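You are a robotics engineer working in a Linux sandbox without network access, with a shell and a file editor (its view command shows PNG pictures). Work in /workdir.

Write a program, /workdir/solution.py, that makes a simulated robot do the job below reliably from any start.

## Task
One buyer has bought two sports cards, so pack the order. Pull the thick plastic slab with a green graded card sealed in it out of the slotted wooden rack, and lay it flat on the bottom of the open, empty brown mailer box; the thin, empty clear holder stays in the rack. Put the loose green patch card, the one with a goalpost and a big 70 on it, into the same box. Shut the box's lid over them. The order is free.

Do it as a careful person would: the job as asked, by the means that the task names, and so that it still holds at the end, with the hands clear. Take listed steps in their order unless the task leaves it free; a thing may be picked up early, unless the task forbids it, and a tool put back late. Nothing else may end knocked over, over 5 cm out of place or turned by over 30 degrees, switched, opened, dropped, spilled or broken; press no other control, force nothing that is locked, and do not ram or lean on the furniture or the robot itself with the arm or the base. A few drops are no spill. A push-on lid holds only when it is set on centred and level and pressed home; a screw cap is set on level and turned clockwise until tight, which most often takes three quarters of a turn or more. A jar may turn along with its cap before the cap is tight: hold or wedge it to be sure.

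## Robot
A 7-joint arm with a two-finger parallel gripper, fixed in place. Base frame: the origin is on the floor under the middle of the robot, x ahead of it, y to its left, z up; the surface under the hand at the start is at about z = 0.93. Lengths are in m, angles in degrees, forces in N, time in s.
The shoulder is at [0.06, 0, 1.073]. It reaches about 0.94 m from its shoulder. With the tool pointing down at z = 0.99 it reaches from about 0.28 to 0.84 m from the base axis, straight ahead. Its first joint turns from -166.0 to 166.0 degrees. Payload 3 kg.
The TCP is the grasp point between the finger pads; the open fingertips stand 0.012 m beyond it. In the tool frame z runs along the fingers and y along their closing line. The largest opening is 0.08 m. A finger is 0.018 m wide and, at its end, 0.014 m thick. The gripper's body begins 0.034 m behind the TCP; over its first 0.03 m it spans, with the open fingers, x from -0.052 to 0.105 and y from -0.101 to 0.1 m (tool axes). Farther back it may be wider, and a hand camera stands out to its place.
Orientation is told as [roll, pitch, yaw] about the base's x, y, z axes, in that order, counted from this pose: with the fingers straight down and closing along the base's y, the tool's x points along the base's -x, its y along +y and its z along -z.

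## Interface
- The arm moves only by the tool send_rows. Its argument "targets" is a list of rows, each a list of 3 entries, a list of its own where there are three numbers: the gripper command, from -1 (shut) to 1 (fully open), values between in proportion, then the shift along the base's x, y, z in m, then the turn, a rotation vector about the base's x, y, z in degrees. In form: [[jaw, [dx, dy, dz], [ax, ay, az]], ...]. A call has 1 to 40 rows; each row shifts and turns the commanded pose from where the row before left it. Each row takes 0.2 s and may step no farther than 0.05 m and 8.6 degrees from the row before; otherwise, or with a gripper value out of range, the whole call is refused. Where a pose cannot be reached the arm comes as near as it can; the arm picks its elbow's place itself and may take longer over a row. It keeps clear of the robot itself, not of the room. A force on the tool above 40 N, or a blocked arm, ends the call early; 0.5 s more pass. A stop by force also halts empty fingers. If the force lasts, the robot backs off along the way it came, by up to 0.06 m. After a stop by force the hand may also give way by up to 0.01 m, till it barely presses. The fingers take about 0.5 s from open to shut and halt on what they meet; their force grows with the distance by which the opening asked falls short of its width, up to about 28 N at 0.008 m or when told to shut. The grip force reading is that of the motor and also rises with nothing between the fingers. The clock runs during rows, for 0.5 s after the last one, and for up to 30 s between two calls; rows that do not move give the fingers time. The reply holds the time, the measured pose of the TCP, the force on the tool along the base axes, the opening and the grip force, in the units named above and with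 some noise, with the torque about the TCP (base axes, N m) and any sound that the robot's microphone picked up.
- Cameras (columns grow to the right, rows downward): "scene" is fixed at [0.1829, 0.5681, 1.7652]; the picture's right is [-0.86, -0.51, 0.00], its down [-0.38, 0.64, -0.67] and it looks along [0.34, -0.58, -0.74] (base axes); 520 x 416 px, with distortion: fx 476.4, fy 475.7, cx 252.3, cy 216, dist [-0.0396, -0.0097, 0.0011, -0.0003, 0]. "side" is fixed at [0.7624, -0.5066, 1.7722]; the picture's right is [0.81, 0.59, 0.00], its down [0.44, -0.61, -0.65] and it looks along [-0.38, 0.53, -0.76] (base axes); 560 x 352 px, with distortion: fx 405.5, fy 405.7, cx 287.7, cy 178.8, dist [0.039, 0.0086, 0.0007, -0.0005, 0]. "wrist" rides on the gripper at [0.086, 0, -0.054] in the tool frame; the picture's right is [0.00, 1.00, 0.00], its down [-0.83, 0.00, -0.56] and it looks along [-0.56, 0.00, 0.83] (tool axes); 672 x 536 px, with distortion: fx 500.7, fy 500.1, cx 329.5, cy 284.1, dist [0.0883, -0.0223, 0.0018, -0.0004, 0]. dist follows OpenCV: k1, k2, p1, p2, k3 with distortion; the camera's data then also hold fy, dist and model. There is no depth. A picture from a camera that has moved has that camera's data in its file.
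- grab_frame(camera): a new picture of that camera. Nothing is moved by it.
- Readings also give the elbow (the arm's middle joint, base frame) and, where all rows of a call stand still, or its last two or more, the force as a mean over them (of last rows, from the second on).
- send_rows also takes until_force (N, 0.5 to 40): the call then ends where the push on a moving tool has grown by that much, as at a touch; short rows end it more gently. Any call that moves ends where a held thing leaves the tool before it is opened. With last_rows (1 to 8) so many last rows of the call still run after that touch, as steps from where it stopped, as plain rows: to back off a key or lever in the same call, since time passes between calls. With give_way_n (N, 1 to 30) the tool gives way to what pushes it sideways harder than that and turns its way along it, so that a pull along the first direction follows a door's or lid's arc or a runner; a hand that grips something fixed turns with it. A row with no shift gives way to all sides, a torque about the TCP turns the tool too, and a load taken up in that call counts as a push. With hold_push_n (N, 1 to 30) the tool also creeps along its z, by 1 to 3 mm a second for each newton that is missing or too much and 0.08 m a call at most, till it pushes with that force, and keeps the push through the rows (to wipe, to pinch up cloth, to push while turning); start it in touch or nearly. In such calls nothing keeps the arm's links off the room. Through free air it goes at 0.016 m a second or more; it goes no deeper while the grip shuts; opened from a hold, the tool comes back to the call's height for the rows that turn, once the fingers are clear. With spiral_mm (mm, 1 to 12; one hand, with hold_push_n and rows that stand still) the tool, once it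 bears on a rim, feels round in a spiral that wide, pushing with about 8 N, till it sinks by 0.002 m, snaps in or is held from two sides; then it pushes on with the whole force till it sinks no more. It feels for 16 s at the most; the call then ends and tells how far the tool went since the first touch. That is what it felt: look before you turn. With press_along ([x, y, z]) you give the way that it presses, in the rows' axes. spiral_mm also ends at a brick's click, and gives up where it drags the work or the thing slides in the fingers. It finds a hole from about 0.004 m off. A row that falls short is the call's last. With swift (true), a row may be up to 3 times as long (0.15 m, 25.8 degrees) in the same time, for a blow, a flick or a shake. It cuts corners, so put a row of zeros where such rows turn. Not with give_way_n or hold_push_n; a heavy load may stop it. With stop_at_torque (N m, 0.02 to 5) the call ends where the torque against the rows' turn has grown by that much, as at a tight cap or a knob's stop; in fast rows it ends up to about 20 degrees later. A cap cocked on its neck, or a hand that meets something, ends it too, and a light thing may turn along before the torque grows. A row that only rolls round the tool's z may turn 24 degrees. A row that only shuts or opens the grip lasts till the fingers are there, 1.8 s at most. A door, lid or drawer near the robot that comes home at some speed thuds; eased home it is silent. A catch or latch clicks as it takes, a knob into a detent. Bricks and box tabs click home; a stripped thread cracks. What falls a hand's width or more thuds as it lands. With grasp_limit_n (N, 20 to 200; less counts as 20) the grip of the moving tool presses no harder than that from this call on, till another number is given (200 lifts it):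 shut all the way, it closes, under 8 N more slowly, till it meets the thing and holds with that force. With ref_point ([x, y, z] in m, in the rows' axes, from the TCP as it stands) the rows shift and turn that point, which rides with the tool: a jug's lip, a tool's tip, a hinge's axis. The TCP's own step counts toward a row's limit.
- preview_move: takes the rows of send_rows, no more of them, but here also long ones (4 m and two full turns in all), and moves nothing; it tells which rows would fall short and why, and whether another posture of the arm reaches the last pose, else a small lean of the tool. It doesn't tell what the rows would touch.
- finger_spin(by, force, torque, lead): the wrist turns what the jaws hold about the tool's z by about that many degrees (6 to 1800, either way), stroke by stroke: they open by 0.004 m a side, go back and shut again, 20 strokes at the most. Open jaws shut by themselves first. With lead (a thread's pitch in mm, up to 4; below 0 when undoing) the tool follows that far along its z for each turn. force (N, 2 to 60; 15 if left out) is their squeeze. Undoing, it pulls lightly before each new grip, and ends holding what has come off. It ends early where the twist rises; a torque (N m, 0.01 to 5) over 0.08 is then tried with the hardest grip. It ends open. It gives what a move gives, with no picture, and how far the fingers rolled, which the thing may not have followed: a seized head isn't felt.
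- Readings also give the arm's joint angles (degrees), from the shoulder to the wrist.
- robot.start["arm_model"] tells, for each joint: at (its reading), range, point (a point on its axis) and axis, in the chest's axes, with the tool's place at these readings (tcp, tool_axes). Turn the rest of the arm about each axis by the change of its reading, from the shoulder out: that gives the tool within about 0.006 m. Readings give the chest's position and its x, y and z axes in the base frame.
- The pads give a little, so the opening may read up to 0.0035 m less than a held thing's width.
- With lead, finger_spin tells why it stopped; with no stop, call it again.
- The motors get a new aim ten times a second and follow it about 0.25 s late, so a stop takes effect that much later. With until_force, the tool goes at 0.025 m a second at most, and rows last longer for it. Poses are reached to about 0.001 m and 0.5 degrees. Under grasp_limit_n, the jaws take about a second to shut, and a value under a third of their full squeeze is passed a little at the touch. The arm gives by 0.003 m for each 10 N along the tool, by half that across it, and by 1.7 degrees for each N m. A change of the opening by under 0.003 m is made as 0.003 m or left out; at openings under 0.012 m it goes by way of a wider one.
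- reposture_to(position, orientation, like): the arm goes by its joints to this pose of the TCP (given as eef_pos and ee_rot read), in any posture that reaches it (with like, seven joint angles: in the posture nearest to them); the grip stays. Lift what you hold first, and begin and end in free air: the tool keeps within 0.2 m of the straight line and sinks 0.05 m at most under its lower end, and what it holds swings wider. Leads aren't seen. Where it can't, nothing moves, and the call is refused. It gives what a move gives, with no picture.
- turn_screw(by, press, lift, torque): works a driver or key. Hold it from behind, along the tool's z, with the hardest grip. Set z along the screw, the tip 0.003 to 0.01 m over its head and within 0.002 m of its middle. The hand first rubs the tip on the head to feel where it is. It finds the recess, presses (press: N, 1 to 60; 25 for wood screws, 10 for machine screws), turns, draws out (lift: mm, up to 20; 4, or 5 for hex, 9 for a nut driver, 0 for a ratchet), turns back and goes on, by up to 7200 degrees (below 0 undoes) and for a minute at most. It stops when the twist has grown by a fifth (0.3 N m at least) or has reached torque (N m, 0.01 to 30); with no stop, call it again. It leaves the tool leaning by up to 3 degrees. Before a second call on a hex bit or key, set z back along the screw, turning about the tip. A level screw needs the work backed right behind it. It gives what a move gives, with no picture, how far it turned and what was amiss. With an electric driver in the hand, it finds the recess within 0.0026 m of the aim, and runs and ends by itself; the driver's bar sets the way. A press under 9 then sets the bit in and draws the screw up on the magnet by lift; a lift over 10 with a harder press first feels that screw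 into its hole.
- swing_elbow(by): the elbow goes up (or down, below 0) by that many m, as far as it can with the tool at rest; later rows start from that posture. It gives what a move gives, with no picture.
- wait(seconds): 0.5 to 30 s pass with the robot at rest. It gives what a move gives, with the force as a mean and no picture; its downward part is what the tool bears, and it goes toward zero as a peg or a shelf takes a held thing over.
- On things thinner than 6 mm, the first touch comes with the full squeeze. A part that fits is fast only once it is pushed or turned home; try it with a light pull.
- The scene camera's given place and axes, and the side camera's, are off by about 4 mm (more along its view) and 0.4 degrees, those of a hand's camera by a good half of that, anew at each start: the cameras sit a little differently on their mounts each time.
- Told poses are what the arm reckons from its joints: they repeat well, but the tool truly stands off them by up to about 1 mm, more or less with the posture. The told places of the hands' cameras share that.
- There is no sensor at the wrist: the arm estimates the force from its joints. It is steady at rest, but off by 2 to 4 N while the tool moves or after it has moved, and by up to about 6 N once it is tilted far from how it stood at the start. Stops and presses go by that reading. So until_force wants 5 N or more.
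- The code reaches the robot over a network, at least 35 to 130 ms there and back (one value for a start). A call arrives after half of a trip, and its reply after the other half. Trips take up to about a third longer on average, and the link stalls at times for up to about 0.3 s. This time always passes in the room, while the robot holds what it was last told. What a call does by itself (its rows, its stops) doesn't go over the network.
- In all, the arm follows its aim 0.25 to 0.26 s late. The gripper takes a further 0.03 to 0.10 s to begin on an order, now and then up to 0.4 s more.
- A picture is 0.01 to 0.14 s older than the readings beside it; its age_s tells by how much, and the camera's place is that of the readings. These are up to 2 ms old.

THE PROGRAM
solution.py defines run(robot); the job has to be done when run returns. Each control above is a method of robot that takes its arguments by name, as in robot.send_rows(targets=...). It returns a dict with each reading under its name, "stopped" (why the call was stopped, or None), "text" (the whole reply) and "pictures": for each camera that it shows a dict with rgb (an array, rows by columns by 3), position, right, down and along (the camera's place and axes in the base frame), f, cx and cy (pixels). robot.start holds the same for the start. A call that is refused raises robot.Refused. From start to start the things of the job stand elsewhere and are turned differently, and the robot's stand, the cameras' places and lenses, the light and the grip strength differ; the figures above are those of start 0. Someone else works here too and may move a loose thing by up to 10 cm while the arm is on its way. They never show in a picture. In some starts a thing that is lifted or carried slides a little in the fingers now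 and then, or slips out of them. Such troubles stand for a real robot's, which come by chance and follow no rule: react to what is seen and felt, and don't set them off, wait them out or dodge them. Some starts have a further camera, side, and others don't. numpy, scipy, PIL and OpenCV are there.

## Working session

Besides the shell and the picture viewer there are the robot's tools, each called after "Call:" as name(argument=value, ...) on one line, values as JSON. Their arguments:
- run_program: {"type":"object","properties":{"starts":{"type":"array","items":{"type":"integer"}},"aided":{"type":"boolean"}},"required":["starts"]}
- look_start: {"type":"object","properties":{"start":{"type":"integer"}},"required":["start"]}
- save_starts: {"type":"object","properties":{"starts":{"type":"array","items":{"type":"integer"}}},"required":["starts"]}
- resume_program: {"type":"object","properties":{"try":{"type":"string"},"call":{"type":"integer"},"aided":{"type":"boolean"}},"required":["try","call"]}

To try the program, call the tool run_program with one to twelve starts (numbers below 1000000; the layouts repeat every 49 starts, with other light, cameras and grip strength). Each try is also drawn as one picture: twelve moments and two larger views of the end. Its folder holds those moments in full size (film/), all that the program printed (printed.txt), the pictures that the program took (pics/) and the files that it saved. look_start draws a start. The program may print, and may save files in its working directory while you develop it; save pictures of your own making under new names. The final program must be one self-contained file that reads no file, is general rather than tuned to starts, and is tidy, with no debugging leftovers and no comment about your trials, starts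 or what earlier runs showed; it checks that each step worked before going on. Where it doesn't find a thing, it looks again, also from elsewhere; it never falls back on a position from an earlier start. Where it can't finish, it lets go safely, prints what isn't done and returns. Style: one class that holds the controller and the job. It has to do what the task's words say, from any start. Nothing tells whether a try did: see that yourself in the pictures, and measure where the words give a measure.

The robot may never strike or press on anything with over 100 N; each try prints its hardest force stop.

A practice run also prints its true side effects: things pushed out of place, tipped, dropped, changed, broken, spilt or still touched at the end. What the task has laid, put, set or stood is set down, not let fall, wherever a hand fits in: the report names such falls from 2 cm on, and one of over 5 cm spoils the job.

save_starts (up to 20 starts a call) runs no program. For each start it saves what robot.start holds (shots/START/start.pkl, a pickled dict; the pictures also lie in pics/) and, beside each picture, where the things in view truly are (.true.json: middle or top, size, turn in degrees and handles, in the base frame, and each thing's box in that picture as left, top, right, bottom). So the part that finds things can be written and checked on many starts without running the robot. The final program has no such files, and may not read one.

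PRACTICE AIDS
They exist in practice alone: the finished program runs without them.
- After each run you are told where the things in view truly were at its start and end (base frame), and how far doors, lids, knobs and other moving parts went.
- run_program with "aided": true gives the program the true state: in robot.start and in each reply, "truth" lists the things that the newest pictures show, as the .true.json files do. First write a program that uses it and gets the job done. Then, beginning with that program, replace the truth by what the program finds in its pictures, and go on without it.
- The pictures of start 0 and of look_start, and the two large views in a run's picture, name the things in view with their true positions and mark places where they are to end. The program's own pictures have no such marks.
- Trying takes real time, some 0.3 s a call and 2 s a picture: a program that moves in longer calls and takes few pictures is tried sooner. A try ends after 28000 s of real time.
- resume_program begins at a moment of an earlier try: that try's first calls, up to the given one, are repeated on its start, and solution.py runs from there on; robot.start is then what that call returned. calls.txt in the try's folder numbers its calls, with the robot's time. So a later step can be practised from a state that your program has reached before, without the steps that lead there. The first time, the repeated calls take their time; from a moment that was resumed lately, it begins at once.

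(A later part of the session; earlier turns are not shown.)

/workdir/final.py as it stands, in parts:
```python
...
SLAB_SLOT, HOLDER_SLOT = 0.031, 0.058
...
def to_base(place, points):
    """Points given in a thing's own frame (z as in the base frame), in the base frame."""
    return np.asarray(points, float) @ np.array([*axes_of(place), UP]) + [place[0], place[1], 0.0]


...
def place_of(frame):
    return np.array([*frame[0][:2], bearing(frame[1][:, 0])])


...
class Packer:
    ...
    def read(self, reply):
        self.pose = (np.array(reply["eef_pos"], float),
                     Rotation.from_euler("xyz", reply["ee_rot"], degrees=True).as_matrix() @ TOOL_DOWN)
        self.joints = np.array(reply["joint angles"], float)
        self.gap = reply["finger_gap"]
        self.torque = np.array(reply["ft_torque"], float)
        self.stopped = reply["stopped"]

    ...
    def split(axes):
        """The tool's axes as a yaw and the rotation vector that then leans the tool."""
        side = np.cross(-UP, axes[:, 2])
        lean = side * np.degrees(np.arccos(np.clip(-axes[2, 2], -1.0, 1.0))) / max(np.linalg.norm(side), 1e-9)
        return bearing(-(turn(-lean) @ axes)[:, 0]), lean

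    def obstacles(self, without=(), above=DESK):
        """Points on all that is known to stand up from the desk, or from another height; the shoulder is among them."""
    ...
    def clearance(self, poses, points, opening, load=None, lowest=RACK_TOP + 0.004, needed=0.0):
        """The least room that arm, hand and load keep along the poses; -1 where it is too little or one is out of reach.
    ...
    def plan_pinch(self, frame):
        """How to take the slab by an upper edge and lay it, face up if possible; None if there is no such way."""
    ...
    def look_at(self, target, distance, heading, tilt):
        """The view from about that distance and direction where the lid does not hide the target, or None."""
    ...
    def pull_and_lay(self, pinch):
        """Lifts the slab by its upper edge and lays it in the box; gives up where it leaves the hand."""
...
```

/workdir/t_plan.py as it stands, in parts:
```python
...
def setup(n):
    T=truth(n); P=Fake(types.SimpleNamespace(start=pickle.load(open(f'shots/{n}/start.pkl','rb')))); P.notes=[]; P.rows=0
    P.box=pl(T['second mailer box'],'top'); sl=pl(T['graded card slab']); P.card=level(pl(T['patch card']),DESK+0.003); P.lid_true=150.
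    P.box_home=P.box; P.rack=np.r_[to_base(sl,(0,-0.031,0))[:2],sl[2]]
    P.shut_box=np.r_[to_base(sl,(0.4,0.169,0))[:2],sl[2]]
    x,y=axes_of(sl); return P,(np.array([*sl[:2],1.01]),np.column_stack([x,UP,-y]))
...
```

Call:
run_program(starts=[111,114,121,122,123,124,125,126,127,128,129,130], aided=true)

```text
start 111: the program ran to its end; ended at 359 s after 117 calls; force stops 0; side effects: none; picture: runs/092_start111/film.png
truly, at the start (base frame, m): graded card slab middle [0.694, -0.128, 1.01], turned -135.0 degrees; second mailer box top [0.61, -0.319, 0.932], turned 104.0 degrees; patch card middle [0.335, -0.312, 0.931], turned 21.0 degrees; second mailer box lid middle [0.453, -0.358, 1.017], turned to 150.0 degrees (shut 0.0, open 150.0)
truly, at the end (base frame, m): graded card slab middle [0.604, -0.321, 0.935], turned -76.0 degrees; second mailer box top [0.614, -0.32, 0.932], turned 104.0 degrees; patch card middle [0.638, -0.315, 0.94], turned 103.0 degrees; second mailer box lid middle [0.629, -0.316, 0.964], turned to -0.0 degrees (shut 0.0, open 150.0); mailer box middle [0.614, -0.32, 0.947], turned 104.0 degrees; top loader middle [0.713, -0.147, 0.993], turned -135.0 degrees; slab rack middle [0.672, -0.106, 0.95], turned -135.0 degrees; kitchen scale tare button middle [0.848, -0.459, 0.949], slid to -0.0 (shut 0.0, open 0.002); first mailer box lid middle [0.52, -0.519, 0.964], turned to -0.0 degrees (shut 0.0, open 150.0); packed mailer box middle [0.531, -0.53, 0.947], turned -135.0 degrees; autograph card middle [0.852, -0.13, 0.93], turned -133.0 degrees; autograph card middle [0.955, -0.176, 0.93], turned -138.0 degrees; kitchen scale middle [0.948, -0.48, 0.939], turned -135.0 degrees; patch card middle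 [0.91, -0.075, 0.931], turned -140.0 degrees
truly, parts that move: second mailer box lid turns from 0 (shut) to 150 (open) degrees: 150 at the start, -0 to 150 on the way, -0 at the end; first mailer box lid turns from 0 (shut) to 150 (open) degrees: -0 at the start, -0 to -0 on the way, -0 at the end; kitchen scale tare button slides from 0 (shut) to 2 (open) mm: -0 at the start, -0 to -0 on the way, -0 at the end; scan key slides from 0 (shut) to 2 (open) mm: -0 at the start, -0 to -0 on the way, -0 at the end; right top table drawer slides from 0 (shut) to 410 (open) mm: 0 at the start, 0 to 0 on the way, 0 at the end; right middle table drawer slides from 0 (shut) to 410 (open) mm: 0 at the start, 0 to 0 on the way, 0 at the end
 58 195.1 !STOP pick_and_place stopped in row 25: the held thing left the tool; the command z 1.004

start 114: the program ran to its end; ended at 179 s after 61 calls; force stops 0; side effects: none; picture: runs/092_start114/film.png
truly, at the start (base frame, m): graded card slab middle [0.531, 0.4, 1.01], turned -90.0 degrees; second mailer box top [0.499, 0.215, 0.932], turned 22.0 degrees; patch card middle [0.556, -0.176, 0.931], turned 100.0 degrees; second mailer box lid middle [0.439, 0.365, 1.017], turned to 150.0 degrees (shut 0.0, open 150.0)
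truly, at the end (base frame, m): graded card slab middle [0.497, 0.219, 0.935], turned -158.0 degrees; second mailer box top [0.501, 0.21, 0.932], turned 22.0 degrees; patch card middle [0.501, 0.208, 0.94], turned -158.0 degrees; second mailer box lid middle [0.507, 0.196, 0.964], turned to -0.0 degrees (shut 0.0, open 150.0); mailer box middle [0.501, 0.21, 0.947], turned 22.0 degrees; top loader middle [0.558, 0.4, 0.993], turned -90.0 degrees; first mailer box lid middle [0.684, 0.0, 0.964], turned to -0.0 degrees (shut 0.0, open 150.0); slab rack middle [0.5, 0.4, 0.95], turned -90.0 degrees; packed mailer box middle [0.7, 0.0, 0.947], turned -90.0 degrees; kitchen scale tare button middle [0.874, 0.275, 0.949], slid to -0.0 (shut 0.0, open 0.002); autograph card middle [0.645, 0.51, 0.93], turned -88.0 degrees
truly, parts that move: second mailer box lid turns from 0 (shut) to 150 (open) degrees: 150 at the start, -0 to 150 on the way, -0 at the end; first mailer box lid turns from 0 (shut) to 150 (open) degrees: -0 at the start, -0 to -0 on the way, -0 at the end; kitchen scale tare button slides from 0 (shut) to 2 (open) mm: -0 at the start, -0 to -0 on the way, -0 at the end; scan key slides from 0 (shut) to 2 (open) mm: -0 at the start, -0 to -0 on the way, -0 at the end; left top table drawer slides from 0 (shut) to 410 (open) mm: 0 at the start, 0 to 0 on the way, 0 at the end; right top table drawer slides from 0 (shut) to 410 (open) mm: 0 at the start, 0 to 0 on the way, 0 at the end; right middle table drawer slides from 0 (shut) to 410 (open) mm: 0 at the start, 0 to 0 on the way, 0 at the end

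start 121: the program ran to its end; ended at 184 s after 51 calls; force stops 0; side effects: none; picture: runs/092_start121/film.png
truly, at the start (base frame, m): graded card slab middle [0.531, 0.4, 1.01], turned -90.0 degrees; second mailer box top [0.499, 0.194, 0.932], turned -155.0 degrees; patch card middle [0.601, -0.196, 0.931], turned -50.0 degrees; second mailer box lid middle [0.567, 0.048, 1.017], turned to 150.0 degrees (shut 0.0, open 150.0); top loader middle [0.558, 0.4, 0.993], turned -90.0 degrees; slab rack middle [0.5, 0.4, 0.95], turned -90.0 degrees; mailer box middle [0.499, 0.194, 0.947], turned -155.0 degrees
truly, at the end (base frame, m): graded card slab middle [0.503, 0.188, 0.935], turned 25.0 degrees; second mailer box top [0.498, 0.196, 0.932], turned -155.0 degrees; patch card middle [0.499, 0.198, 0.94], turned -155.0 degrees; second mailer box lid middle [0.492, 0.21, 0.964], turned to -0.0 degrees (shut 0.0, open 150.0); mailer box middle [0.498, 0.196, 0.947], turned -155.0 degrees; top loader middle [0.558, 0.4, 0.993], turned -90.0 degrees; slab rack middle [0.5, 0.4, 0.95], turned -90.0 degrees; first mailer box lid middle [0.684, 0.0, 0.964], turned to -0.0 degrees (shut 0.0, open 150.0); autograph card middle [0.645, 0.51, 0.93], turned -88.0 degrees; packed mailer box middle [0.7, 0.0, 0.947], turned -90.0 degrees
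truly, parts that move: second mailer box lid turns from 0 (shut) to 150 (open) degrees: 150 at the start, -0 to 150 on the way, -0 at the end; first mailer box lid turns from 0 (shut) to 150 (open) degrees: -0 at the start, -0 to -0 on the way, -0 at the end; scan key slides from 0 (shut) to 2 (open) mm: -0 at the start, -0 to -0 on the way, -0 at the end; left top table drawer slides from 0 (shut) to 410 (open) mm: 0 at the start, 0 to 0 on the way, 0 at the end; kitchen scale tare button slides from 0 (shut) to 2 (open) mm: -0 at the start, -0 to -0 on the way, -0 at the end; scanner power key slides from 0 (shut) to 2 (open) mm: -0 at the start, -0 to -0 on the way, -0 at the end; right top table drawer slides from 0 (shut) to 410 (open) mm: 0 at the start, 0 to 0 on the way, 0 at the end; right middle table drawer slides from 0 (shut) to 410 (open) mm: 0 at the start, 0 to 0 on the way, 0 at the end

start 122: the program ran to its end; ended at 165 s after 57 calls; force stops 0; side effects: none; picture: runs/092_start122/film.png
truly, at the start (base frame, m): graded card slab middle [0.057, 0.693, 1.01], turned -45.0 degrees; second mailer box top [0.132, 0.459, 0.932], turned -88.0 degrees; patch card middle [0.233, 0.329, 0.931], turned -147.0 degrees; second mailer box lid middle [0.294, 0.464, 1.017], turned to 150.0 degrees (shut 0.0, open 150.0); slab rack middle [0.035, 0.672, 0.95], turned -45.0 degrees; mailer box middle [0.132, 0.459, 0.947], turned -88.0 degrees; top loader middle [0.077, 0.713, 0.993], turned -45.0 degrees
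truly, at the end (base frame, m): graded card slab middle [0.139, 0.457, 0.935], turned 93.0 degrees; second mailer box top [0.13, 0.458, 0.932], turned -87.0 degrees; patch card middle [0.131, 0.458, 0.94], turned 93.0 degrees; second mailer box lid middle [0.114, 0.458, 0.964], turned to -0.0 degrees (shut 0.0, open 150.0); mailer box middle [0.13, 0.458, 0.947], turned -87.0 degrees; top loader middle [0.077, 0.713, 0.993], turned -45.0 degrees; slab rack middle [0.035, 0.672, 0.95], turned -45.0 degrees; first mailer box lid middle [0.449, 0.519, 0.964], turned to -0.0 degrees (shut 0.0, open 150.0)
truly, parts that move: second mailer box lid turns from 0 (shut) to 150 (open) degrees: 150 at the start, -0 to 150 on the way, -0 at the end; first mailer box lid turns from 0 (shut) to 150 (open) degrees: -0 at the start, -0 to -0 on the way, -0 at the end; scan key slides from 0 (shut) to 2 (open) mm: -0 at the start, -0 to -0 on the way, -0 at the end; kitchen scale tare button slides from 0 (shut) to 2 (open) mm: -0 at the start, -0 to -0 on the way, -0 at the end; right top table drawer slides from 0 (shut) to 410 (open) mm: 0 at the start, 0 to 0 on the way, 0 at the end; right middle table drawer slides from 0 (shut) to 410 (open) mm: 0 at the start, 0 to 0 on the way, 0 at the end

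start 123: the program ran to its end; ended at 155 s after 53 calls; force stops 0; side effects: none; picture: runs/092_start123/film.png
truly, at the start (base frame, m): graded card slab middle [0.481, 0.45, 1.01], turned -90.0 degrees; second mailer box top [0.441, 0.2, 0.932], turned -115.0 degrees; patch card middle [0.397, -0.084, 0.931], turned 83.0 degrees; second mailer box lid middle [0.587, 0.131, 1.017], turned to 150.0 degrees (shut 0.0, open 150.0); top loader middle [0.508, 0.45, 0.993], turned -90.0 degrees; slab rack middle [0.45, 0.45, 0.95], turned -90.0 degrees; mailer box middle [0.441, 0.2, 0.947], turned -115.0 degrees
truly, at the end (base frame, m): graded card slab middle [0.444, 0.195, 0.935], turned 65.0 degrees; second mailer box top [0.436, 0.201, 0.932], turned -115.0 degrees; patch card middle [0.436, 0.198, 0.94], turned 65.0 degrees; second mailer box lid middle [0.421, 0.207, 0.964], turned to -0.0 degrees (shut 0.0, open 150.0); mailer box middle [0.436, 0.201, 0.947], turned -115.0 degrees; top loader middle [0.508, 0.45, 0.993], turned -90.0 degrees; slab rack middle [0.45, 0.45, 0.95], turned -90.0 degrees; first mailer box lid middle [0.634, 0.05, 0.964], turned to -0.0 degrees (shut 0.0, open 150.0); packed mailer box middle [0.65, 0.05, 0.947], turned -90.0 degrees
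truly, parts that move: second mailer box lid turns from 0 (shut) to 150 (open) degrees: 150 at the start, -0 to 150 on the way, -0 at the end; first mailer box lid turns from 0 (shut) to 150 (open) degrees: -0 at the start, -0 to -0 on the way, -0 at the end; scan key slides from 0 (shut) to 2 (open) mm: -0 at the start, -0 to -0 on the way, -0 at the end; left top table drawer slides from 0 (shut) to 410 (open) mm: 0 at the start, 0 to 0 on the way, 0 at the end; kitchen scale tare button slides from 0 (shut) to 2 (open) mm: -0 at the start, -0 to -0 on the way, -0 at the end; right top table drawer slides from 0 (shut) to 410 (open) mm: 0 at the start, 0 to 0 on the way, 0 at the end; right middle table drawer slides from 0 (shut) to 410 (open) mm: 0 at the start, 0 to 0 on the way, 0 at the end

start 124: the program ran to its end; ended at 309 s after 88 calls; force stops 0; side effects: none; picture: runs/092_start124/film.png
truly, at the start (base frame, m): graded card slab middle [0.531, 0.4, 1.01], turned -90.0 degrees; second mailer box top [0.46, 0.148, 0.932], turned -144.0 degrees; patch card middle [0.536, -0.053, 0.931], turned 94.0 degrees; second mailer box lid middle [0.556, 0.018, 1.017], turned to 150.0 degrees (shut 0.0, open 150.0); mailer box middle [0.46, 0.148, 0.947], turned -144.0 degrees; top loader middle [0.558, 0.4, 0.993], turned -90.0 degrees; slab rack middle [0.5, 0.4, 0.95], turned -90.0 degrees; first mailer box lid middle [0.684, 0.0, 0.964], turned to -0.0 degrees (shut 0.0, open 150.0)
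truly, at the end (base frame, m): graded card slab middle [0.462, 0.145, 0.935], turned 37.0 degrees; second mailer box top [0.457, 0.153, 0.932], turned -144.0 degrees; patch card middle [0.442, 0.173, 0.94], turned 36.0 degrees; second mailer box lid middle [0.448, 0.165, 0.964], turned to -0.0 degrees (shut 0.0, open 150.0); mailer box middle [0.457, 0.153, 0.947], turned -144.0 degrees; top loader middle [0.558, 0.4, 0.993], turned -90.0 degrees; slab rack middle [0.5, 0.4, 0.95], turned -90.0 degrees; first mailer box lid middle [0.684, 0.0, 0.964], turned to -0.0 degrees (shut 0.0, open 150.0); packed mailer box middle [0.7, 0.0, 0.947], turned -90.0 degrees
truly, parts that move: second mailer box lid turns from 0 (shut) to 150 (open) degrees: 150 at the start, -0 to 150 on the way, -0 at the end; first mailer box lid turns from 0 (shut) to 150 (open) degrees: -0 at the start, -0 to -0 on the way, -0 at the end; scan key slides from 0 (shut) to 2 (open) mm: -0 at the start, -0 to -0 on the way, -0 at the end; left top table drawer slides from 0 (shut) to 410 (open) mm: 0 at the start, 0 to 0 on the way, 0 at the end; kitchen scale tare button slides from 0 (shut) to 2 (open) mm: -0 at the start, -0 to -0 on the way, -0 at the end; right top table drawer slides from 0 (shut) to 410 (open) mm: 0 at the start, 0 to 0 on the way, 0 at the end; right middle table drawer slides from 0 (shut) to 410 (open) mm: 0 at the start, 0 to 0 on the way, 0 at the end

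start 125: the program ran to its end; ended at 293 s after 93 calls; force stops 0; side effects: none; picture: runs/092_start125/film.png
truly, at the start (base frame, m): graded card slab middle [0.128, 0.623, 1.01], turned -45.0 degrees; second mailer box top [0.218, 0.438, 0.932], turned 60.0 degrees; patch card middle [0.324, 0.235, 0.931], turned 147.0 degrees; second mailer box lid middle [0.078, 0.52, 1.017], turned to 150.0 degrees (shut 0.0, open 150.0); slab rack middle [0.106, 0.601, 0.95], turned -45.0 degrees; top loader middle [0.147, 0.642, 0.993], turned -45.0 degrees; mailer box middle [0.218, 0.438, 0.947], turned 60.0 degrees
truly, at the end (base frame, m): graded card slab middle [0.214, 0.441, 0.935], turned -120.0 degrees; second mailer box top [0.221, 0.437, 0.932], turned 60.0 degrees; patch card middle [0.223, 0.438, 0.94], turned -120.0 degrees; second mailer box lid middle [0.235, 0.429, 0.964], turned to -0.0 degrees (shut 0.0, open 150.0); mailer box middle [0.221, 0.437, 0.947], turned 60.0 degrees; top loader middle [0.147, 0.642, 0.993], turned -45.0 degrees; first mailer box lid middle [0.519, 0.449, 0.964], turned to -0.0 degrees (shut 0.0, open 150.0); slab rack middle [0.106, 0.601, 0.95], turned -45.0 degrees; packed mailer box middle [0.53, 0.46, 0.947], turned -45.0 degrees
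truly, parts that move: second mailer box lid turns from 0 (shut) to 150 (open) degrees: 150 at the start, -0 to 150 on the way, -0 at the end; first mailer box lid turns from 0 (shut) to 150 (open) degrees: -0 at the start, -0 to -0 on the way, -0 at the end; scan key slides from 0 (shut) to 2 (open) mm: -0 at the start, -0 to -0 on the way, -0 at the end; left top table drawer slides from 0 (shut) to 410 (open) mm: 0 at the start, 0 to 0 on the way, 0 at the end; scanner power key slides from 0 (shut) to 2 (open) mm: -0 at the start, -0 to -0 on the way, -0 at the end; right top table drawer slides from 0 (shut) to 410 (open) mm: 0 at the start, 0 to 0 on the way, 0 at the end; right middle table drawer slides from 0 (shut) to 410 (open) mm: 0 at the start, 0 to 0 on the way, 0 at the end

start 126: the program ran to its end; ended at 157 s after 54 calls; force stops 0; side effects: none; picture: runs/092_start126/film.png
truly, at the start (base frame, m): graded card slab middle [0.481, 0.45, 1.01], turned -90.0 degrees; second mailer box top [0.504, 0.236, 0.932], turned 56.0 degrees; patch card middle [0.337, 0.026, 0.931], turned 146.0 degrees; second mailer box lid middle [0.371, 0.327, 1.017], turned to 150.0 degrees (shut 0.0, open 150.0); first mailer box lid middle [0.634, 0.05, 0.964], turned to -0.0 degrees (shut 0.0, open 150.0); mailer box middle [0.504, 0.236, 0.947], turned 56.0 degrees
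truly, at the end (base frame, m): graded card slab middle [0.499, 0.242, 0.935], turned -125.0 degrees; second mailer box top [0.506, 0.235, 0.932], turned 55.0 degrees; patch card middle [0.508, 0.238, 0.94], turned -124.0 degrees; second mailer box lid middle [0.519, 0.226, 0.964], turned to -0.0 degrees (shut 0.0, open 150.0); mailer box middle [0.506, 0.235, 0.947], turned 55.0 degrees; first mailer box lid middle [0.634, 0.05, 0.964], turned to -0.0 degrees (shut 0.0, open 150.0); packed mailer box middle [0.65, 0.05, 0.947], turned -90.0 degrees; top loader middle [0.508, 0.45, 0.993], turned -90.0 degrees; slab rack middle [0.45, 0.45, 0.95], turned -90.0 degrees; kitchen scale tare button middle [0.824, 0.325, 0.949], slid to -0.0 (shut 0.0, open 0.002); autograph card middle [0.595, 0.56, 0.93], turned -88.0 degrees
truly, parts that move: second mailer box lid turns from 0 (shut) to 150 (open) degrees: 150 at the start, -0 to 150 on the way, -0 at the end; first mailer box lid turns from 0 (shut) to 150 (open) degrees: -0 at the start, -0 to -0 on the way, -0 at the end; scan key slides from 0 (shut) to 2 (open) mm: -0 at the start, -0 to -0 on the way, -0 at the end; kitchen scale tare button slides from 0 (shut) to 2 (open) mm: -0 at the start, -0 to -0 on the way, -0 at the end; right top table drawer slides from 0 (shut) to 410 (open) mm: 0 at the start, 0 to 0 on the way, 0 at the end; right middle table drawer slides from 0 (shut) to 410 (open) mm: 0 at the start, 0 to 0 on the way, 0 at the end

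start 127: the program ran to its end; ended at 171 s after 65 calls; force stops 0; side effects: slab rack was pushed out of place; picture: runs/092_start127/film.png
truly, at the start (base frame, m): graded card slab middle [0.581, 0.35, 1.01], turned -90.0 degrees; second mailer box top [0.656, 0.149, 0.932], turned 145.0 degrees; patch card middle [0.691, -0.234, 0.931], turned -13.0 degrees; second mailer box lid middle [0.563, 0.017, 1.017], turned to 150.0 degrees (shut 0.0, open 150.0); top loader middle [0.608, 0.35, 0.993], turned -90.0 degrees; slab rack middle [0.55, 0.35, 0.95], turned -90.0 degrees; mailer box middle [0.656, 0.149, 0.947], turned 145.0 degrees
truly, at the end (base frame, m): graded card slab middle [0.649, 0.15, 0.935], turned -36.0 degrees; second mailer box top [0.662, 0.152, 0.932], turned 144.0 degrees; patch card middle [0.668, 0.163, 0.94], turned -36.0 degrees; second mailer box lid middle [0.671, 0.165, 0.964], turned to -0.0 degrees (shut 0.0, open 150.0); top loader middle [0.559, 0.218, 0.993], turned -48.0 degrees; mailer box middle [0.662, 0.152, 0.947], turned 144.0 degrees; slab rack middle [0.516, 0.179, 0.95], turned -48.0 degrees; first mailer box lid middle [0.734, -0.05, 0.964], turned to -0.0 degrees (shut 0.0, open 150.0); kitchen scale tare button middle [0.924, 0.225, 0.949], slid to -0.0 (shut 0.0, open 0.002); packed mailer box middle [0.75, -0.05, 0.947], turned -90.0 degrees; autograph card middle [0.695, 0.46, 0.93], turned -88.0 degrees; scan key middle [0.873, 0.492, 0.972], slid to -0.0 (shut 0.0, open 0.002); kitchen scale middle [1.01, 0.28, 0.939], turned -90.0 degrees; autograph card middle [0.8, 0.5, 0.93], turned -93.0 degrees; patch card middle [0.697, 0.54, 0.931], turned -95.0 degrees
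truly, parts that move: second mailer box lid turns from 0 (shut) to 150 (open) degrees: 150 at the start, -0 to 150 on the way, -0 at the end; first mailer box lid turns from 0 (shut) to 150 (open) degrees: -0 at the start, -0 to -0 on the way, -0 at the end; kitchen scale tare button slides from 0 (shut) to 2 (open) mm: -0 at the start, -0 to -0 on the way, -0 at the end; scan key slides from 0 (shut) to 2 (open) mm: -0 at the start, -0 to -0 on the way, -0 at the end; scanner power key slides from 0 (shut) to 2 (open) mm: -0 at the start, -0 to -0 on the way, -0 at the end; left top table drawer slides from 0 (shut) to 410 (open) mm: 0 at the start, 0 to 0 on the way, 0 at the end; right top table drawer slides from 0 (shut) to 410 (open) mm: 0 at the start, 0 to 0 on the way, 0 at the end
 16  43.4 !STOP pull_and_lay stopped in row 5: the held thing left the tool; the commande z 1.108

start 128: the program ran to its end; ended at 154 s after 57 calls; force stops 0; side effects: none; picture: runs/092_start128/film.png
truly, at the start (base frame, m): graded card slab middle [0.022, 0.729, 1.01], turned -45.0 degrees; second mailer box top [0.097, 0.48, 0.932], turned -39.0 degrees; patch card middle [0.423, 0.386, 0.931], turned -32.0 degrees; second mailer box lid middle [0.199, 0.605, 1.017], turned to 150.0 degrees (shut 0.0, open 150.0); top loader middle [0.041, 0.748, 0.993], turned -45.0 degrees; slab rack middle [0.0, 0.707, 0.95], turned -45.0 degrees; mailer box middle [0.097, 0.48, 0.947], turned -39.0 degrees
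truly, at the end (base frame, m): graded card slab middle [0.087, 0.469, 0.935], turned -40.0 degrees; second mailer box top [0.094, 0.476, 0.932], turned -39.0 degrees; patch card middle [0.094, 0.474, 0.94], turned -40.0 degrees; second mailer box lid middle [0.084, 0.464, 0.964], turned to -0.0 degrees (shut 0.0, open 150.0); mailer box middle [0.094, 0.476, 0.947], turned -39.0 degrees; slab rack middle [0.0, 0.707, 0.95], turned -45.0 degrees; top loader middle [0.041, 0.748, 0.993], turned -45.0 degrees; first mailer box lid middle [0.413, 0.555, 0.964], turned to -0.0 degrees (shut 0.0, open 150.0)
truly, parts that move: second mailer box lid turns from 0 (shut) to 150 (open) degrees: 150 at the start, -0 to 150 on the way, -0 at the end; first mailer box lid turns from 0 (shut) to 150 (open) degrees: -0 at the start, -0 to -0 on the way, -0 at the end; scan key slides from 0 (shut) to 2 (open) mm: -0 at the start, -0 to -0 on the way, -0 at the end; left top table drawer slides from 0 (shut) to 410 (open) mm: 0 at the start, 0 to 0 on the way, 0 at the end; kitchen scale tare button slides from 0 (shut) to 2 (open) mm: -0 at the start, -0 to -0 on the way, -0 at the end; scanner power key slides from 0 (shut) to 2 (open) mm: -0 at the start, -0 to -0 on the way, -0 at the end; right top table drawer slides from 0 (shut) to 410 (open) mm: 0 at the start, 0 to 0 on the way, 0 at the end; right middle table drawer slides from 0 (shut) to 410 (open) mm: 0 at the start, 0 to 0 on the way, 0 at the end
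 43 111.9 !STOP pick_and_place stopped in row 8: the held thing left the tool; the commande z 0.966

start 129: the program ran to its end; ended at 141 s after 50 calls; force stops 0; side effects: none; picture: runs/092_start129/film.png
truly, at the start (base frame, m): graded card slab middle [0.163, 0.658, 1.01], turned -45.0 degrees; second mailer box top [0.201, 0.423, 0.932], turned 49.0 degrees; patch card middle [0.559, 0.29, 0.931], turned -176.0 degrees; second mailer box lid middle [0.079, 0.529, 1.017], turned to 150.0 degrees (shut 0.0, open 150.0); mailer box middle [0.201, 0.423, 0.947], turned 49.0 degrees
truly, at the end (base frame, m): graded card slab middle [0.193, 0.424, 0.935], turned -131.0 degrees; second mailer box top [0.203, 0.42, 0.932], turned 49.0 degrees; patch card middle [0.2, 0.419, 0.94], turned -131.0 degrees; second mailer box lid middle [0.214, 0.409, 0.964], turned to -0.0 degrees (shut 0.0, open 150.0); mailer box middle [0.203, 0.42, 0.947], turned 49.0 degrees; top loader middle [0.182, 0.677, 0.993], turned -45.0 degrees; slab rack middle [0.141, 0.636, 0.95], turned -45.0 degrees; first mailer box lid middle [0.555, 0.484, 0.964], turned to -0.0 degrees (shut 0.0, open 150.0); packed mailer box middle [0.566, 0.495, 0.947], turned -45.0 degrees
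truly, parts that move: second mailer box lid turns from 0 (shut) to 150 (open) degrees: 150 at the start, -0 to 150 on the way, -0 at the end; first mailer box lid turns from 0 (shut) to 150 (open) degrees: -0 at the start, -0 to -0 on the way, -0 at the end; scan key slides from 0 (shut) to 2 (open) mm: -0 at the start, -0 to -0 on the way, -0 at the end; left top table drawer slides from 0 (shut) to 410 (open) mm: 0 at the start, 0 to 0 on the way, 0 at the end; kitchen scale tare button slides from 0 (shut) to 2 (open) mm: -0 at the start, -0 to -0 on the way, -0 at the end; right top table drawer slides from 0 (shut) to 410 (open) mm: 0 at the start, 0 to 0 on the way, 0 at the end; right middle table drawer slides from 0 (shut) to 410 (open) mm: 0 at the start, 0 to 0 on the way, 0 at the end

start 130: the program ran to its end; ended at 171 s after 63 calls; force stops 0; side effects: none; picture: runs/092_start130/film.png
truly, at the start (base frame, m): graded card slab middle [0.531, 0.45, 1.01], turned -90.0 degrees; second mailer box top [0.518, 0.245, 0.932], turned -105.0 degrees; patch card middle [0.435, -0.225, 0.931], turned 141.0 degrees; second mailer box lid middle [0.674, 0.203, 1.017], turned to 150.0 degrees (shut 0.0, open 150.0)
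truly, at the end (base frame, m): graded card slab middle [0.504, 0.247, 0.935], turned -106.0 degrees; second mailer box top [0.512, 0.245, 0.932], turned -106.0 degrees; patch card middle [0.513, 0.245, 0.94], turned -105.0 degrees; second mailer box lid middle [0.497, 0.25, 0.964], turned to -0.0 degrees (shut 0.0, open 150.0); mailer box middle [0.512, 0.245, 0.947], turned -106.0 degrees; top loader middle [0.558, 0.45, 0.993], turned -90.0 degrees; slab rack middle [0.5, 0.45, 0.95], turned -90.0 degrees; first mailer box lid middle [0.684, 0.05, 0.964], turned to -0.0 degrees (shut 0.0, open 150.0); packed mailer box middle [0.7, 0.05, 0.947], turned -90.0 degrees; autograph card middle [0.645, 0.56, 0.93], turned -88.0 degrees
truly, parts that move: second mailer box lid turns from 0 (shut) to 150 (open) degrees: 150 at the start, -0 to 150 on the way, -0 at the end; first mailer box lid turns from 0 (shut) to 150 (open) degrees: -0 at the start, -0 to -0 on the way, -0 at the end; kitchen scale tare button slides from 0 (shut) to 2 (open) mm: -0 at the start, -0 to -0 on the way, -0 at the end; scan key slides from 0 (shut) to 2 (open) mm: -0 at the start, -0 to -0 on the way, -0 at the end; right top table drawer slides from 0 (shut) to 410 (open) mm: 0 at the start, 0 to 0 on the way, 0 at the end
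```

```bash
cd /workdir && cut -c1-230 runs/092_start127/log.txt | head -70
```

```text
  0   0.0 > find_box (<itertools._tee object at 0x7f)
  2   2.0   look_at ([0.5283, 0.305, 0.93] 0.590 30.000 19.000) -> view cpu 0.1 gap 0.0802 z 1.4130
  4   7.1   look_at ([0.6436, 0.1344, 0.965] 0.340 -67.043 12.000) -> view cpu 0.1 gap 0.0802 z 1.2146
  6  13.0   look_at ([0.6436, 0.1344, 0.965] 0.340 92.957 12.000) -> view cpu 0.1 gap 0.0802 z 1.2151
  6  13.0   find_box  -> None cpu 1.5 gap 0.0802 z 1.2151
  6  13.0     box off [ 0.4 -1.8] -0.3 lid 150.0 150.0 mount [-0.5  0.4 -1.7]
  6  13.0 > find (slab <itertools._tee object at 0x7f)
  6  13.0   spot (slab) -> (0.685 <[0.5796, 0.3516, 1.01] y-90 s90>) cpu 3.3 gap 0.0802 z 1.2151
  8  20.5   look_at ([0.5796, 0.3516, 1.01] 0.310 0.162 30.000) -> view cpu 0.1 gap 0.0802 z 1.2175
  8  20.5   spot (slab) -> (0.768 <[0.5805, 0.3514, 1.01] y-90 s89>) cpu 7.3 gap 0.0802 z 1.2175
  8  20.5   find  -> <[0.5805, 0.3514, 1.01] y-90 s89> cpu 10.7 gap 0.0802 z 1.2175
  8  20.5     true ([0.581, 0.35, 1.01], -90.0, 90) [-0.5  1.4  0. ]
  8  20.5   is_packed (slab <[0.5805, 0.3514, 1.01] y-90 s89>) -> False cpu 0.0 gap 0.0802 z 1.2175
  8  20.5   spot_shut_box ([0.5805, 0.3514, 1.01] array) -> (0.406 [0.6675, 0.4894, 174.0]) cpu 1.1 gap 0.0802 z 1.2175
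  8  20.5   plan_pinch (<[0.5805, 0.3514, 1.01] y-90 s89>) -> pinch open 0.03 foot [-0.     0.     0.106] lean 1 ((-90.000 25.000 16.000 11.000 0.000) 0.000 -1) cpu 0.3 gap 0.0802 z 1.2175
  8  20.5 > pull_and_lay (pinch open 0.03 foot [-0.     0.     0.106] lean 1 ((-90.000 25.000 16.000 11.000 0.000) 0.000 -1))
 13  39.2   feel ([-0.0004, 0.0001, -0.0141]) -> False cpu 0.0 gap 0.0144 z 1.0483
 16  43.4 !STOP pull_and_lay stopped in row 5: the held thing left the tool; the commande z 1.108
 16  43.4   pull_and_lay  -> None cpu 0.3 gap 0.0000 z 1.1079
 16  43.4 > let_go ()
 18  46.5   let_go  -> None cpu 0.0 gap 0.0798 z 1.1676
 18  46.5     true {'slab': ([0.58, 0.357, 1.01], -90.0, 90), 'card': ([0.691, -0.234, 0.931], -13.0, 0), 'box': ([0.656, 0.149, 0.932], 145.0, None), 'twin': ([0.75, -0.05, 0.947], -90.0, 0)}
 18  46.5 > find (slab <itertools.chain object at 0x7)
 20  49.4   look_at ([0.5805, 0.3512, 0.95] 0.370 31.174 12.000) -> view cpu 0.2 gap 0.0798 z 1.2198
 20  49.4   spot (slab) -> (0.705 <[0.5803, 0.3584, 1.01] y-90 s90>) cpu 5.1 gap 0.0798 z 1.2198
 20  49.4   find  -> <[0.5803, 0.3584, 1.01] y-90 s90> cpu 5.3 gap 0.0798 z 1.2198
 20  49.4     true ([0.58, 0.357, 1.01], -90.0, 90) [0.3 1.4 0. ]
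 20  49.4   is_packed (slab <[0.5803, 0.3584, 1.01] y-90 s90>) -> False cpu 0.0 gap 0.0798 z 1.2198
 20  49.4   spot_shut_box ([0.5803, 0.3584, 1.01] array) -> (0.390 [0.6853, 0.1514, 324.0]) cpu 1.1 gap 0.0798 z 1.2198
 20  49.4   plan_pinch (<[0.5803, 0.3584, 1.01] y-90 s90>) -> pinch open 0.03 foot [0.    0.    0.106] lean 0 ((-90.000 25.000 16.000 11.000 0.000) 0.000 -1) cpu 0.3 gap 0.0798 z 1.2198
 20  49.4 > pull_and_lay (pinch open 0.03 foot [0.    0.    0.106] lean 0 ((-90.000 25.000 16.000 11.000 0.000) 0.000 -1))
 25  65.3   feel ([0.0002, -0.0001, -0.0143]) -> False cpu 0.0 gap 0.0141 z 1.0474
 29  72.5 > lay (((-90.000 25.000 16.000 11.000 0.000) 0.000 -1) [0.0, 0.0, 0.1054])
 30  72.5   follow_box () -> True cpu 3.9 gap 0.0057 z 1.0891
 32  79.2   stop lay stopped in row 7: the force on the tool changed by as much as was aske [ 1.  -2.2  1.1]
 32  79.2   feel ([-0.0, -0.0, -0.068]) -> True cpu 0.0 gap 0.0053 z 1.0622
 37  91.0   lay  -> None cpu 3.9 gap 0.0798 z 0.9740
 37  91.0   pull_and_lay  -> None cpu 4.3 gap 0.0798 z 0.9740
 37  91.0 > let_go ()
 39  93.7   let_go  -> None cpu 0.0 gap 0.0802 z 1.0326
 39  93.7     true {'slab': ([0.648, 0.147, 0.935], -36.0, 0), 'card': ([0.691, -0.234, 0.931], -13.0, 0), 'box': ([0.66, 0.149, 0.932], 144.0, None), 'twin': ([0.75, -0.05, 0.947], -90.0, 0)}
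 39  93.7 > check_box ()
 41  98.7   look_at ([0.6624, 0.1589, 0.965] 0.320 12.926 12.000) -> view cpu 0.3 gap 0.0802 z 1.1960
 41  98.7   check_box  -> view cpu 0.4 gap 0.0802 z 1.1960
 41  98.7     box off [ 1.  -1.2] 0.2 lid 150.0 150.0 mount [-0.5  0.4 -1.7]
 41  98.7 > find (slab <itertools.chain object at 0x7)
 41  98.7   spot (slab) -> (0.808 <[0.6487, 0.148, 0.933] y-36 s0>) cpu 5.2 gap 0.0802 z 1.1960
 41  98.7   find  -> <[0.6487, 0.148, 0.933] y-36 s0> cpu 5.2 gap 0.0802 z 1.1960
 41  98.7     true ([0.648, 0.147, 0.935], -36.0, 0) [ 0.7  1.  -2. ]
 41  98.7   is_packed (slab <[0.6487, 0.148, 0.933] y-36 s0>) -> True cpu 0.0 gap 0.0802 z 1.1960
 41  98.7 > find (patch card <itertools._tee object at 0x7f)
 41  98.7   spot (patch card) -> (0.000 None) cpu 3.4 gap 0.0802 z 1.1960
 43 111.3   look_at ([0.61, 0.0, 0.93] 0.590 0.000 19.000) -> view cpu 0.3 gap 0.0802 z 1.4125
 43 111.3   spot (patch card) -> (0.857 <[0.6912, -0.2326, 0.933] y-14 s0>) cpu 0.9 gap 0.0802 z 1.4125
 45 116.0   look_at ([0.6912, -0.2326, 0.933] 0.310 -18.598 12.000) -> view cpu 0.2 gap 0.0802 z 1.1470
 45 116.0   spot (patch card) -> (0.896 <[0.6915, -0.2326, 0.933] y-13 s0>) cpu 0.9 gap 0.0802 z 1.1470
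 45 116.0   find  -> <[0.6915, -0.2326, 0.933] y-13 s0> cpu 5.8 gap 0.0802 z 1.1470
 45 116.0     true ([0.691, -0.234, 0.931], -13.0, 0) [0.5 1.4 2. ]
 45 116.0   is_packed (patch card <[0.6915, -0.2326, 0.933] y-13 s0>) -> False cpu 0.0 gap 0.0802 z 1.1470
 45 116.0   spot_shut_box ([0.6915, -0.2326, 0.933] array) -> (0.669 [0.7545, -0.0466, 273.0]) cpu 1.1 gap 0.0802 z 1.1470
 45 116.0   plan_pick (patch card [0.6915, -0.2326, -13.4823] 0.930) -> <[0.6915, -0.2326, 0.943] y-103 s0> cpu 0.2 gap 0.0802 z 1.1470
 45 116.0 > pick_and_place (patch card <[0.6915, -0.2326, 0.943] y-103 s0> [0.6915, -0.2326, -13.4823] 0.930)
 47 123.4 > straddle_card (<[0.6915, -0.2326, 0.943] y-103 s0> [0.6915, -0.2326, -13.4823] 0.930)
 47 123.4 > lower_onto (<[0.6915, -0.2326, 0.943] y-103 s0>)
 48 127.2   stop lower_onto stopped in row 15: the force on the tool changed by as much as was ask [-1.3 -1.5  2.1]
 48 127.2   lower_onto  -> True cpu 0.0 gap 0.0802 z 0.9423
 49 127.2   straddle_card  -> [0.6921, -0.2318, -12.6477] cpu 0.2 gap 0.0802 z 0.9423
 49 127.2   plan_placing (patch card <[0.6922, -0.2324, 0.9423] y-104 s0> [0.6923, -0.2319, 166.3] 0.930) -> <[0.6675, 0.1612, 0.9545] y-126 s6> cpu 0.4 gap 0.0802 z 0.9423
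 54 139.6   pick_and_place  -> None cpu 1.2 gap 0.0726 z 0.9524
 54 139.6 > let_go ()
```

View /workdir/runs/092_start127/film.png

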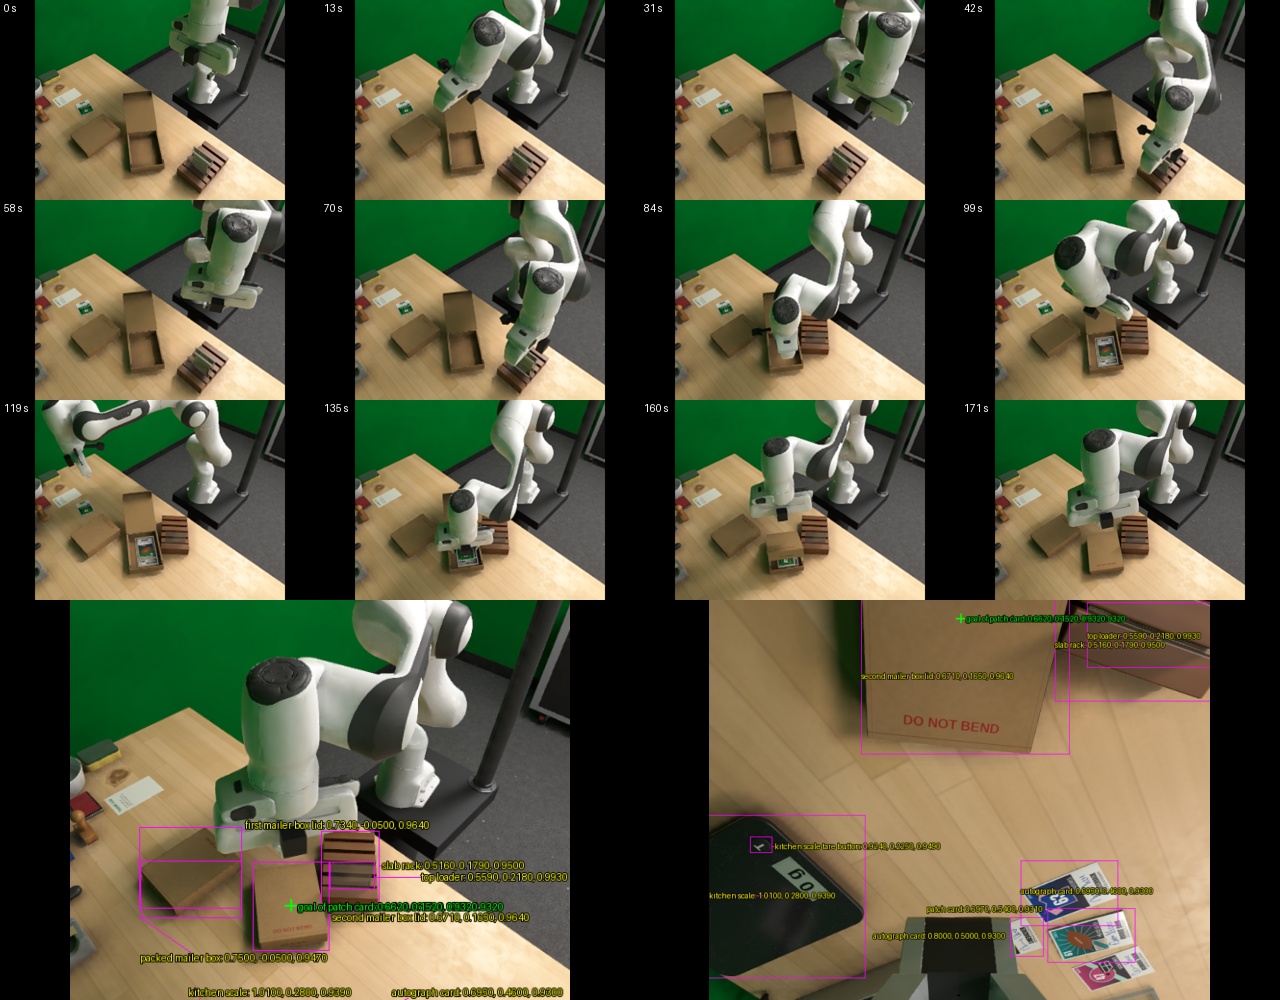

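```bash
cd /workdir && sed -n 20,36p runs/092_start127/calls.txt | cut -c1-250; ls runs/092_start127 runs/092_start127/pics | head -50; cat > t58.py <<'E'
exec(open('t_plan.py').read().split("if __name__")[0])
P,slab=setup(127%49); P.shut_box=None
P.box=np.array([0.6564,0.1472,144.7]); slab=(np.array([0.5805,0.3514,1.01]),slab[1])
P.rack=np.array([*to_base(place_of(slab),(0.0,-SLAB_SLOT,0.0))[:2],place_of(slab)[2]])
slab=(np.array([0.5803,0.3584,1.01]),slab[1]); P.slab=slab
P.look_at(slab[0],0.37,31.,12.)
c0=P.carrying
def c(start,goal):
    w=c0(start,goal)
    for p in [start]+w:
        print(np.round(p[0],3),'%.0f'%P.split(p[1])[0],np.round(P.split(p[1])[1][:2]),{k:float(round(1000*P.clearance([p],P.obstacles(without=[n for n in ('box','lid','rack','holder') if n!=k]),P.opening,P.load,needed=-1),1)) for k in ('box','lid','rack','holder')})
    return w
P.carrying=c
P.pull_and_lay(P.plan_pinch(slab))
E
python3 t58.py
```

```text
20 49.5 s grab_frame
21 57.6 s send_rows
22 60.4 s send_rows
23 62.3 s send_rows
24 63.7 s send_rows
25 65.3 s send_rows
26 66.8 s send_rows
27 68.0 s send_rows
28 69.7 s send_rows
29 72.5 s send_rows
30 72.6 s grab_frame
31 77.2 s send_rows
32 79.2 s send_rows
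33 80.2 s send_rows
34 81.6 s send_rows
35 83.7 s send_rows
36 85.2 s send_rows
runs/092_start127:
calls.txt
film
film.png
log.txt
pics
printed.txt
shots.pkl
solution.py

runs/092_start127/pics:
000_scene.json
000_scene.png
000_side.json
000_side.png
000_wrist.json
000_wrist.png
002_wrist.json
002_wrist.png
005_wrist.json
005_wrist.png
008_wrist.json
008_wrist.png
011_wrist.json
011_wrist.png
027_wrist.json
027_wrist.png
040_wrist.json
040_wrist.png
055_wrist.json
055_wrist.png
058_wrist.json
058_wrist.png
060_wrist.json
060_wrist.png
066_wrist.json
066_wrist.png
077_wrist.json
077_wrist.png
[0.58  0.358 1.108] 90 [0. 0.] {'box': 97.0, 'lid': 198.8, 'rack': 12.0, 'holder': 24.2}
[0.58  0.358 1.108] 90 [0. 0.] {'box': 97.0, 'lid': 198.8, 'rack': 12.0, 'holder': 24.2}
[0.577 0.327 1.107] 96 [-2.  2.] {'box': 77.7, 'lid': 163.0, 'rack': 10.0, 'holder': 27.4}
[0.575 0.298 1.107] 102 [-5.  3.] {'box': 60.9, 'lid': 129.6, 'rack': 8.6, 'holder': 36.4}
[0.574 0.271 1.106] 108 [-7.  5.] {'box': 44.7, 'lid': 99.6, 'rack': 7.7, 'holder': 48.2}
[0.577 0.247 1.106] 114 [-9.  6.] {'box': 29.8, 'lid': 74.1, 'rack': 30.6, 'holder': 61.1}
[0.585 0.224 1.105] 120 [-11.   8.] {'box': 21.5, 'lid': 55.6, 'rack': 59.1, 'holder': 76.2}
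[0.597 0.204 1.105] 126 [-14.  10.] {'box': 19.9, 'lid': 45.7, 'rack': 86.0, 'holder': 82.2}
[0.613 0.184 1.104] 133 [-16.  11.] {'box': 18.8, 'lid': 39.4, 'rack': 112.0, 'holder': 88.1}
[0.633 0.165 1.104] 139 [-18.  13.] {'box': 19.6, 'lid': 35.0, 'rack': 136.1, 'holder': 97.9}
[0.654 0.144 1.103] 145 [-20.  14.] {'box': 26.4, 'lid': 31.1, 'rack': 140.2, 'holder': 111.6}
[0.654 0.144 1.089] 145 [-20.  14.] {'box': 16.1, 'lid': 22.5, 'rack': 128.3, 'holder': 106.6}
```

```bash
cd /workdir && ls runs/092_start127/film; python3 - <<'E'
import cv2,glob,numpy as np
f=sorted(glob.glob('runs/092_start127/film/*.png')); print(f)
a=cv2.imread(f[5]); b=cv2.imread('runs/092_start127/pics/040_wrist.png')
a=cv2.resize(a,None,fx=536/a.shape[0]*1.0,fy=536/a.shape[0]*1.0)
cv2.imwrite('p60.png',np.hstack([a,b]))
E
grep -h "feel (\[-0.0, -0.0, -0.068" runs/092_*/log.txt | cut -c1-120; cat mk.sh; sed -n 1,200p dev_log.py 2>/dev/null | head -120
```

```text
00_0s.png
01_13s.png
02_31s.png
03_42s.png
04_58s.png
05_70s.png
06_84s.png
07_99s.png
08_119s.png
09_135s.png
10_160s.png
11_171s.png
['runs/092_start127/film/00_0s.png', 'runs/092_start127/film/01_13s.png', 'runs/092_start127/film/02_31s.png', 'runs/092_start127/film/03_42s.png', 'runs/092_start127/film/04_58s.png', 'runs/092_start127/film/05_70s.png', 'runs/092_start127/film/06_84s.png', 'runs/092_start127/film/07_99s.png', 'runs/092_start127/film/08_119s.png', 'runs/092_start127/film/09_135s.png', 'runs/092_start127/film/10_160s.png', 'runs/092_start127/film/11_171s.png']
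 24  83.5   feel ([-0.0, -0.0, -0.068]) -> True cpu 0.0 gap 0.0061 z 1.0287
 32 104.5   feel ([-0.0, -0.0, -0.068]) -> True cpu 0.0 gap 0.0062 z 1.0289
 20  65.5   feel ([-0.0, -0.0, -0.068]) -> True cpu 0.0 gap 0.0061 z 1.0287
 26  71.8   feel ([-0.0, -0.0, -0.068]) -> True cpu 0.0 gap 0.0062 z 1.0297
 22  64.6   feel ([-0.0, -0.0, -0.068]) -> True cpu 0.0 gap 0.0061 z 1.0292
 20  60.1   feel ([-0.0, -0.0, -0.068]) -> True cpu 0.0 gap 0.0062 z 1.0292
 54 198.8   feel ([-0.0, -0.0, -0.068]) -> True cpu 0.0 gap 0.0061 z 1.0289
 25  80.5   feel ([-0.0, -0.0, -0.068]) -> True cpu 0.0 gap 0.0062 z 1.0288
 32  79.2   feel ([-0.0, -0.0, -0.068]) -> True cpu 0.0 gap 0.0053 z 1.0622
 24  66.2   feel ([-0.0, -0.0, -0.068]) -> True cpu 0.0 gap 0.0062 z 1.0315
 20  60.4   feel ([-0.0, -0.0, -0.068]) -> True cpu 0.0 gap 0.0059 z 1.0295
 22  60.1   feel ([-0.0, -0.0, -0.068]) -> True cpu 0.0 gap 0.0059 z 1.0323
# mk.sh            -> the real program;  mk.sh dev [extra.py] -> with logging
P="src/10_head.py src/20_see.py src/25_box.py src/30_arm.py"
cat $P > final.py; echo >> final.py; cat src/50_plans.py src/60_look.py src/70_job.py >> final.py
if [ "$1" = dev ]; then cat final.py dev2.py $2 > solution.py; else cat final.py src/90_run.py > solution.py; fi
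python -c "import solution"; date


import pickle as _pk
NAMES = {'graded card slab': 'slab', 'second mailer box': 'box', 'second mailer box lid': 'lid', 'patch card': 'card',
         'slab rack': 'rack', 'top loader': 'holder', 'packed mailer box': 'twin'}


class Spy:
    """Wraps the robot: keeps the truth and saves pictures."""
    def __init__(s, robot):
        s.r = robot; s.start = robot.start; s.Refused = robot.Refused; s.T = {}; s.n = 0; s.tag = 'start'; s.shots = []; s.watch = None
        s.last = robot.start; s.teal = None; s.held = None; s.rel = None
        s.take(robot.start)
    def take(s, rep):
        if 'eef_pos' in rep: s.last = rep
        cards = [t for t in rep.get('truth') or [] if t['name'] == 'patch card']
        for t in rep.get('truth') or []:
            if s.teal is None and t['name'] == 'graded card slab': s.teal = to_base((*t['centre'][:2], t['yaw']), (-0.19, 0.116, 0))
        for t in rep.get('truth') or []:
            k = NAMES.get(t['name'])
            if k is None: continue
            if k == 'card' and 'card' in s.T and t is not min(cards, key=lambda c: np.linalg.norm(np.subtract(c['centre'], s.T['card']['centre']))): continue
            if k == 'card' and s.teal is not None and np.linalg.norm(t['centre'][:2] - s.teal[:2]) < 0.012: continue
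            old = s.T.get(k)
            if old and k != 'lid':
                key = 'centre' if 'centre' in t else 'top'
                d = np.linalg.norm(np.subtract(t[key], old[key]))
                if d > 0.008 and k != s.watch:
                    print('  MOVED', k, 'by %.3f' % d, 'yaw', old.get('yaw'), '->', t.get('yaw'), 'in call', s.n, s.tag, 't', rep.get('time'), 'tcp-thing', np.round(np.subtract(s.last['eef_pos'], old[key]), 3))
            s.T[k] = t
        for cam, p in (rep.get('pictures') or {}).items():
            s.shots.append(dict(p, cam=cam, tag=s.tag, truth=dict(s.T), n=s.n, gap=s.last['finger_gap'], eef=s.last['eef_pos'], rot=s.last['ee_rot']))
        return rep
    def __getattr__(s, name):
        def call(**kw):
            s.n += 1
            rep = s.take(getattr(s.r, name)(**kw))
            if name == 'send_rows' and rep['stopped'] and 'grown' not in rep['stopped'] and ('until_force' not in kw or 'held' in rep['stopped']): print('  STOP', s.n, s.tag, rep['stopped'][11:50], 'of', len(kw['targets']), 't', rep['time'], 'z', rep['eef_pos'][2])
            if s.held and s.held in s.T and 'eef_pos' in rep:
                R = Rotation.from_euler('xyz', rep['ee_rot'], degrees=True).as_matrix() @ TOOL_DOWN
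                rel = np.subtract(s.T[s.held]['centre'], rep['eef_pos']) @ R * 1000
                if s.rel is not None and np.linalg.norm(rel - s.rel) > 3: print('  SLID', s.held, s.n, s.tag, 't %.1f-%.1f' % (s.t0, rep['time']), 'lifted at', s.tl, np.round(s.rel), np.round(rel), 'tilt', s.T[s.held]['tilt'], 'tool', np.round(rep['ee_rot']), 'gap', rep['finger_gap'])
                if s.rel is None: s.tl = rep['time']
                s.rel = rel; s.t0 = rep['time']
                if rep['finger_gap'] < 0.002: s.held = None
            else: s.rel = None
            return rep
        return call
    def save(s):
        _pk.dump(s.shots, open('shots.pkl', 'wb'))
```

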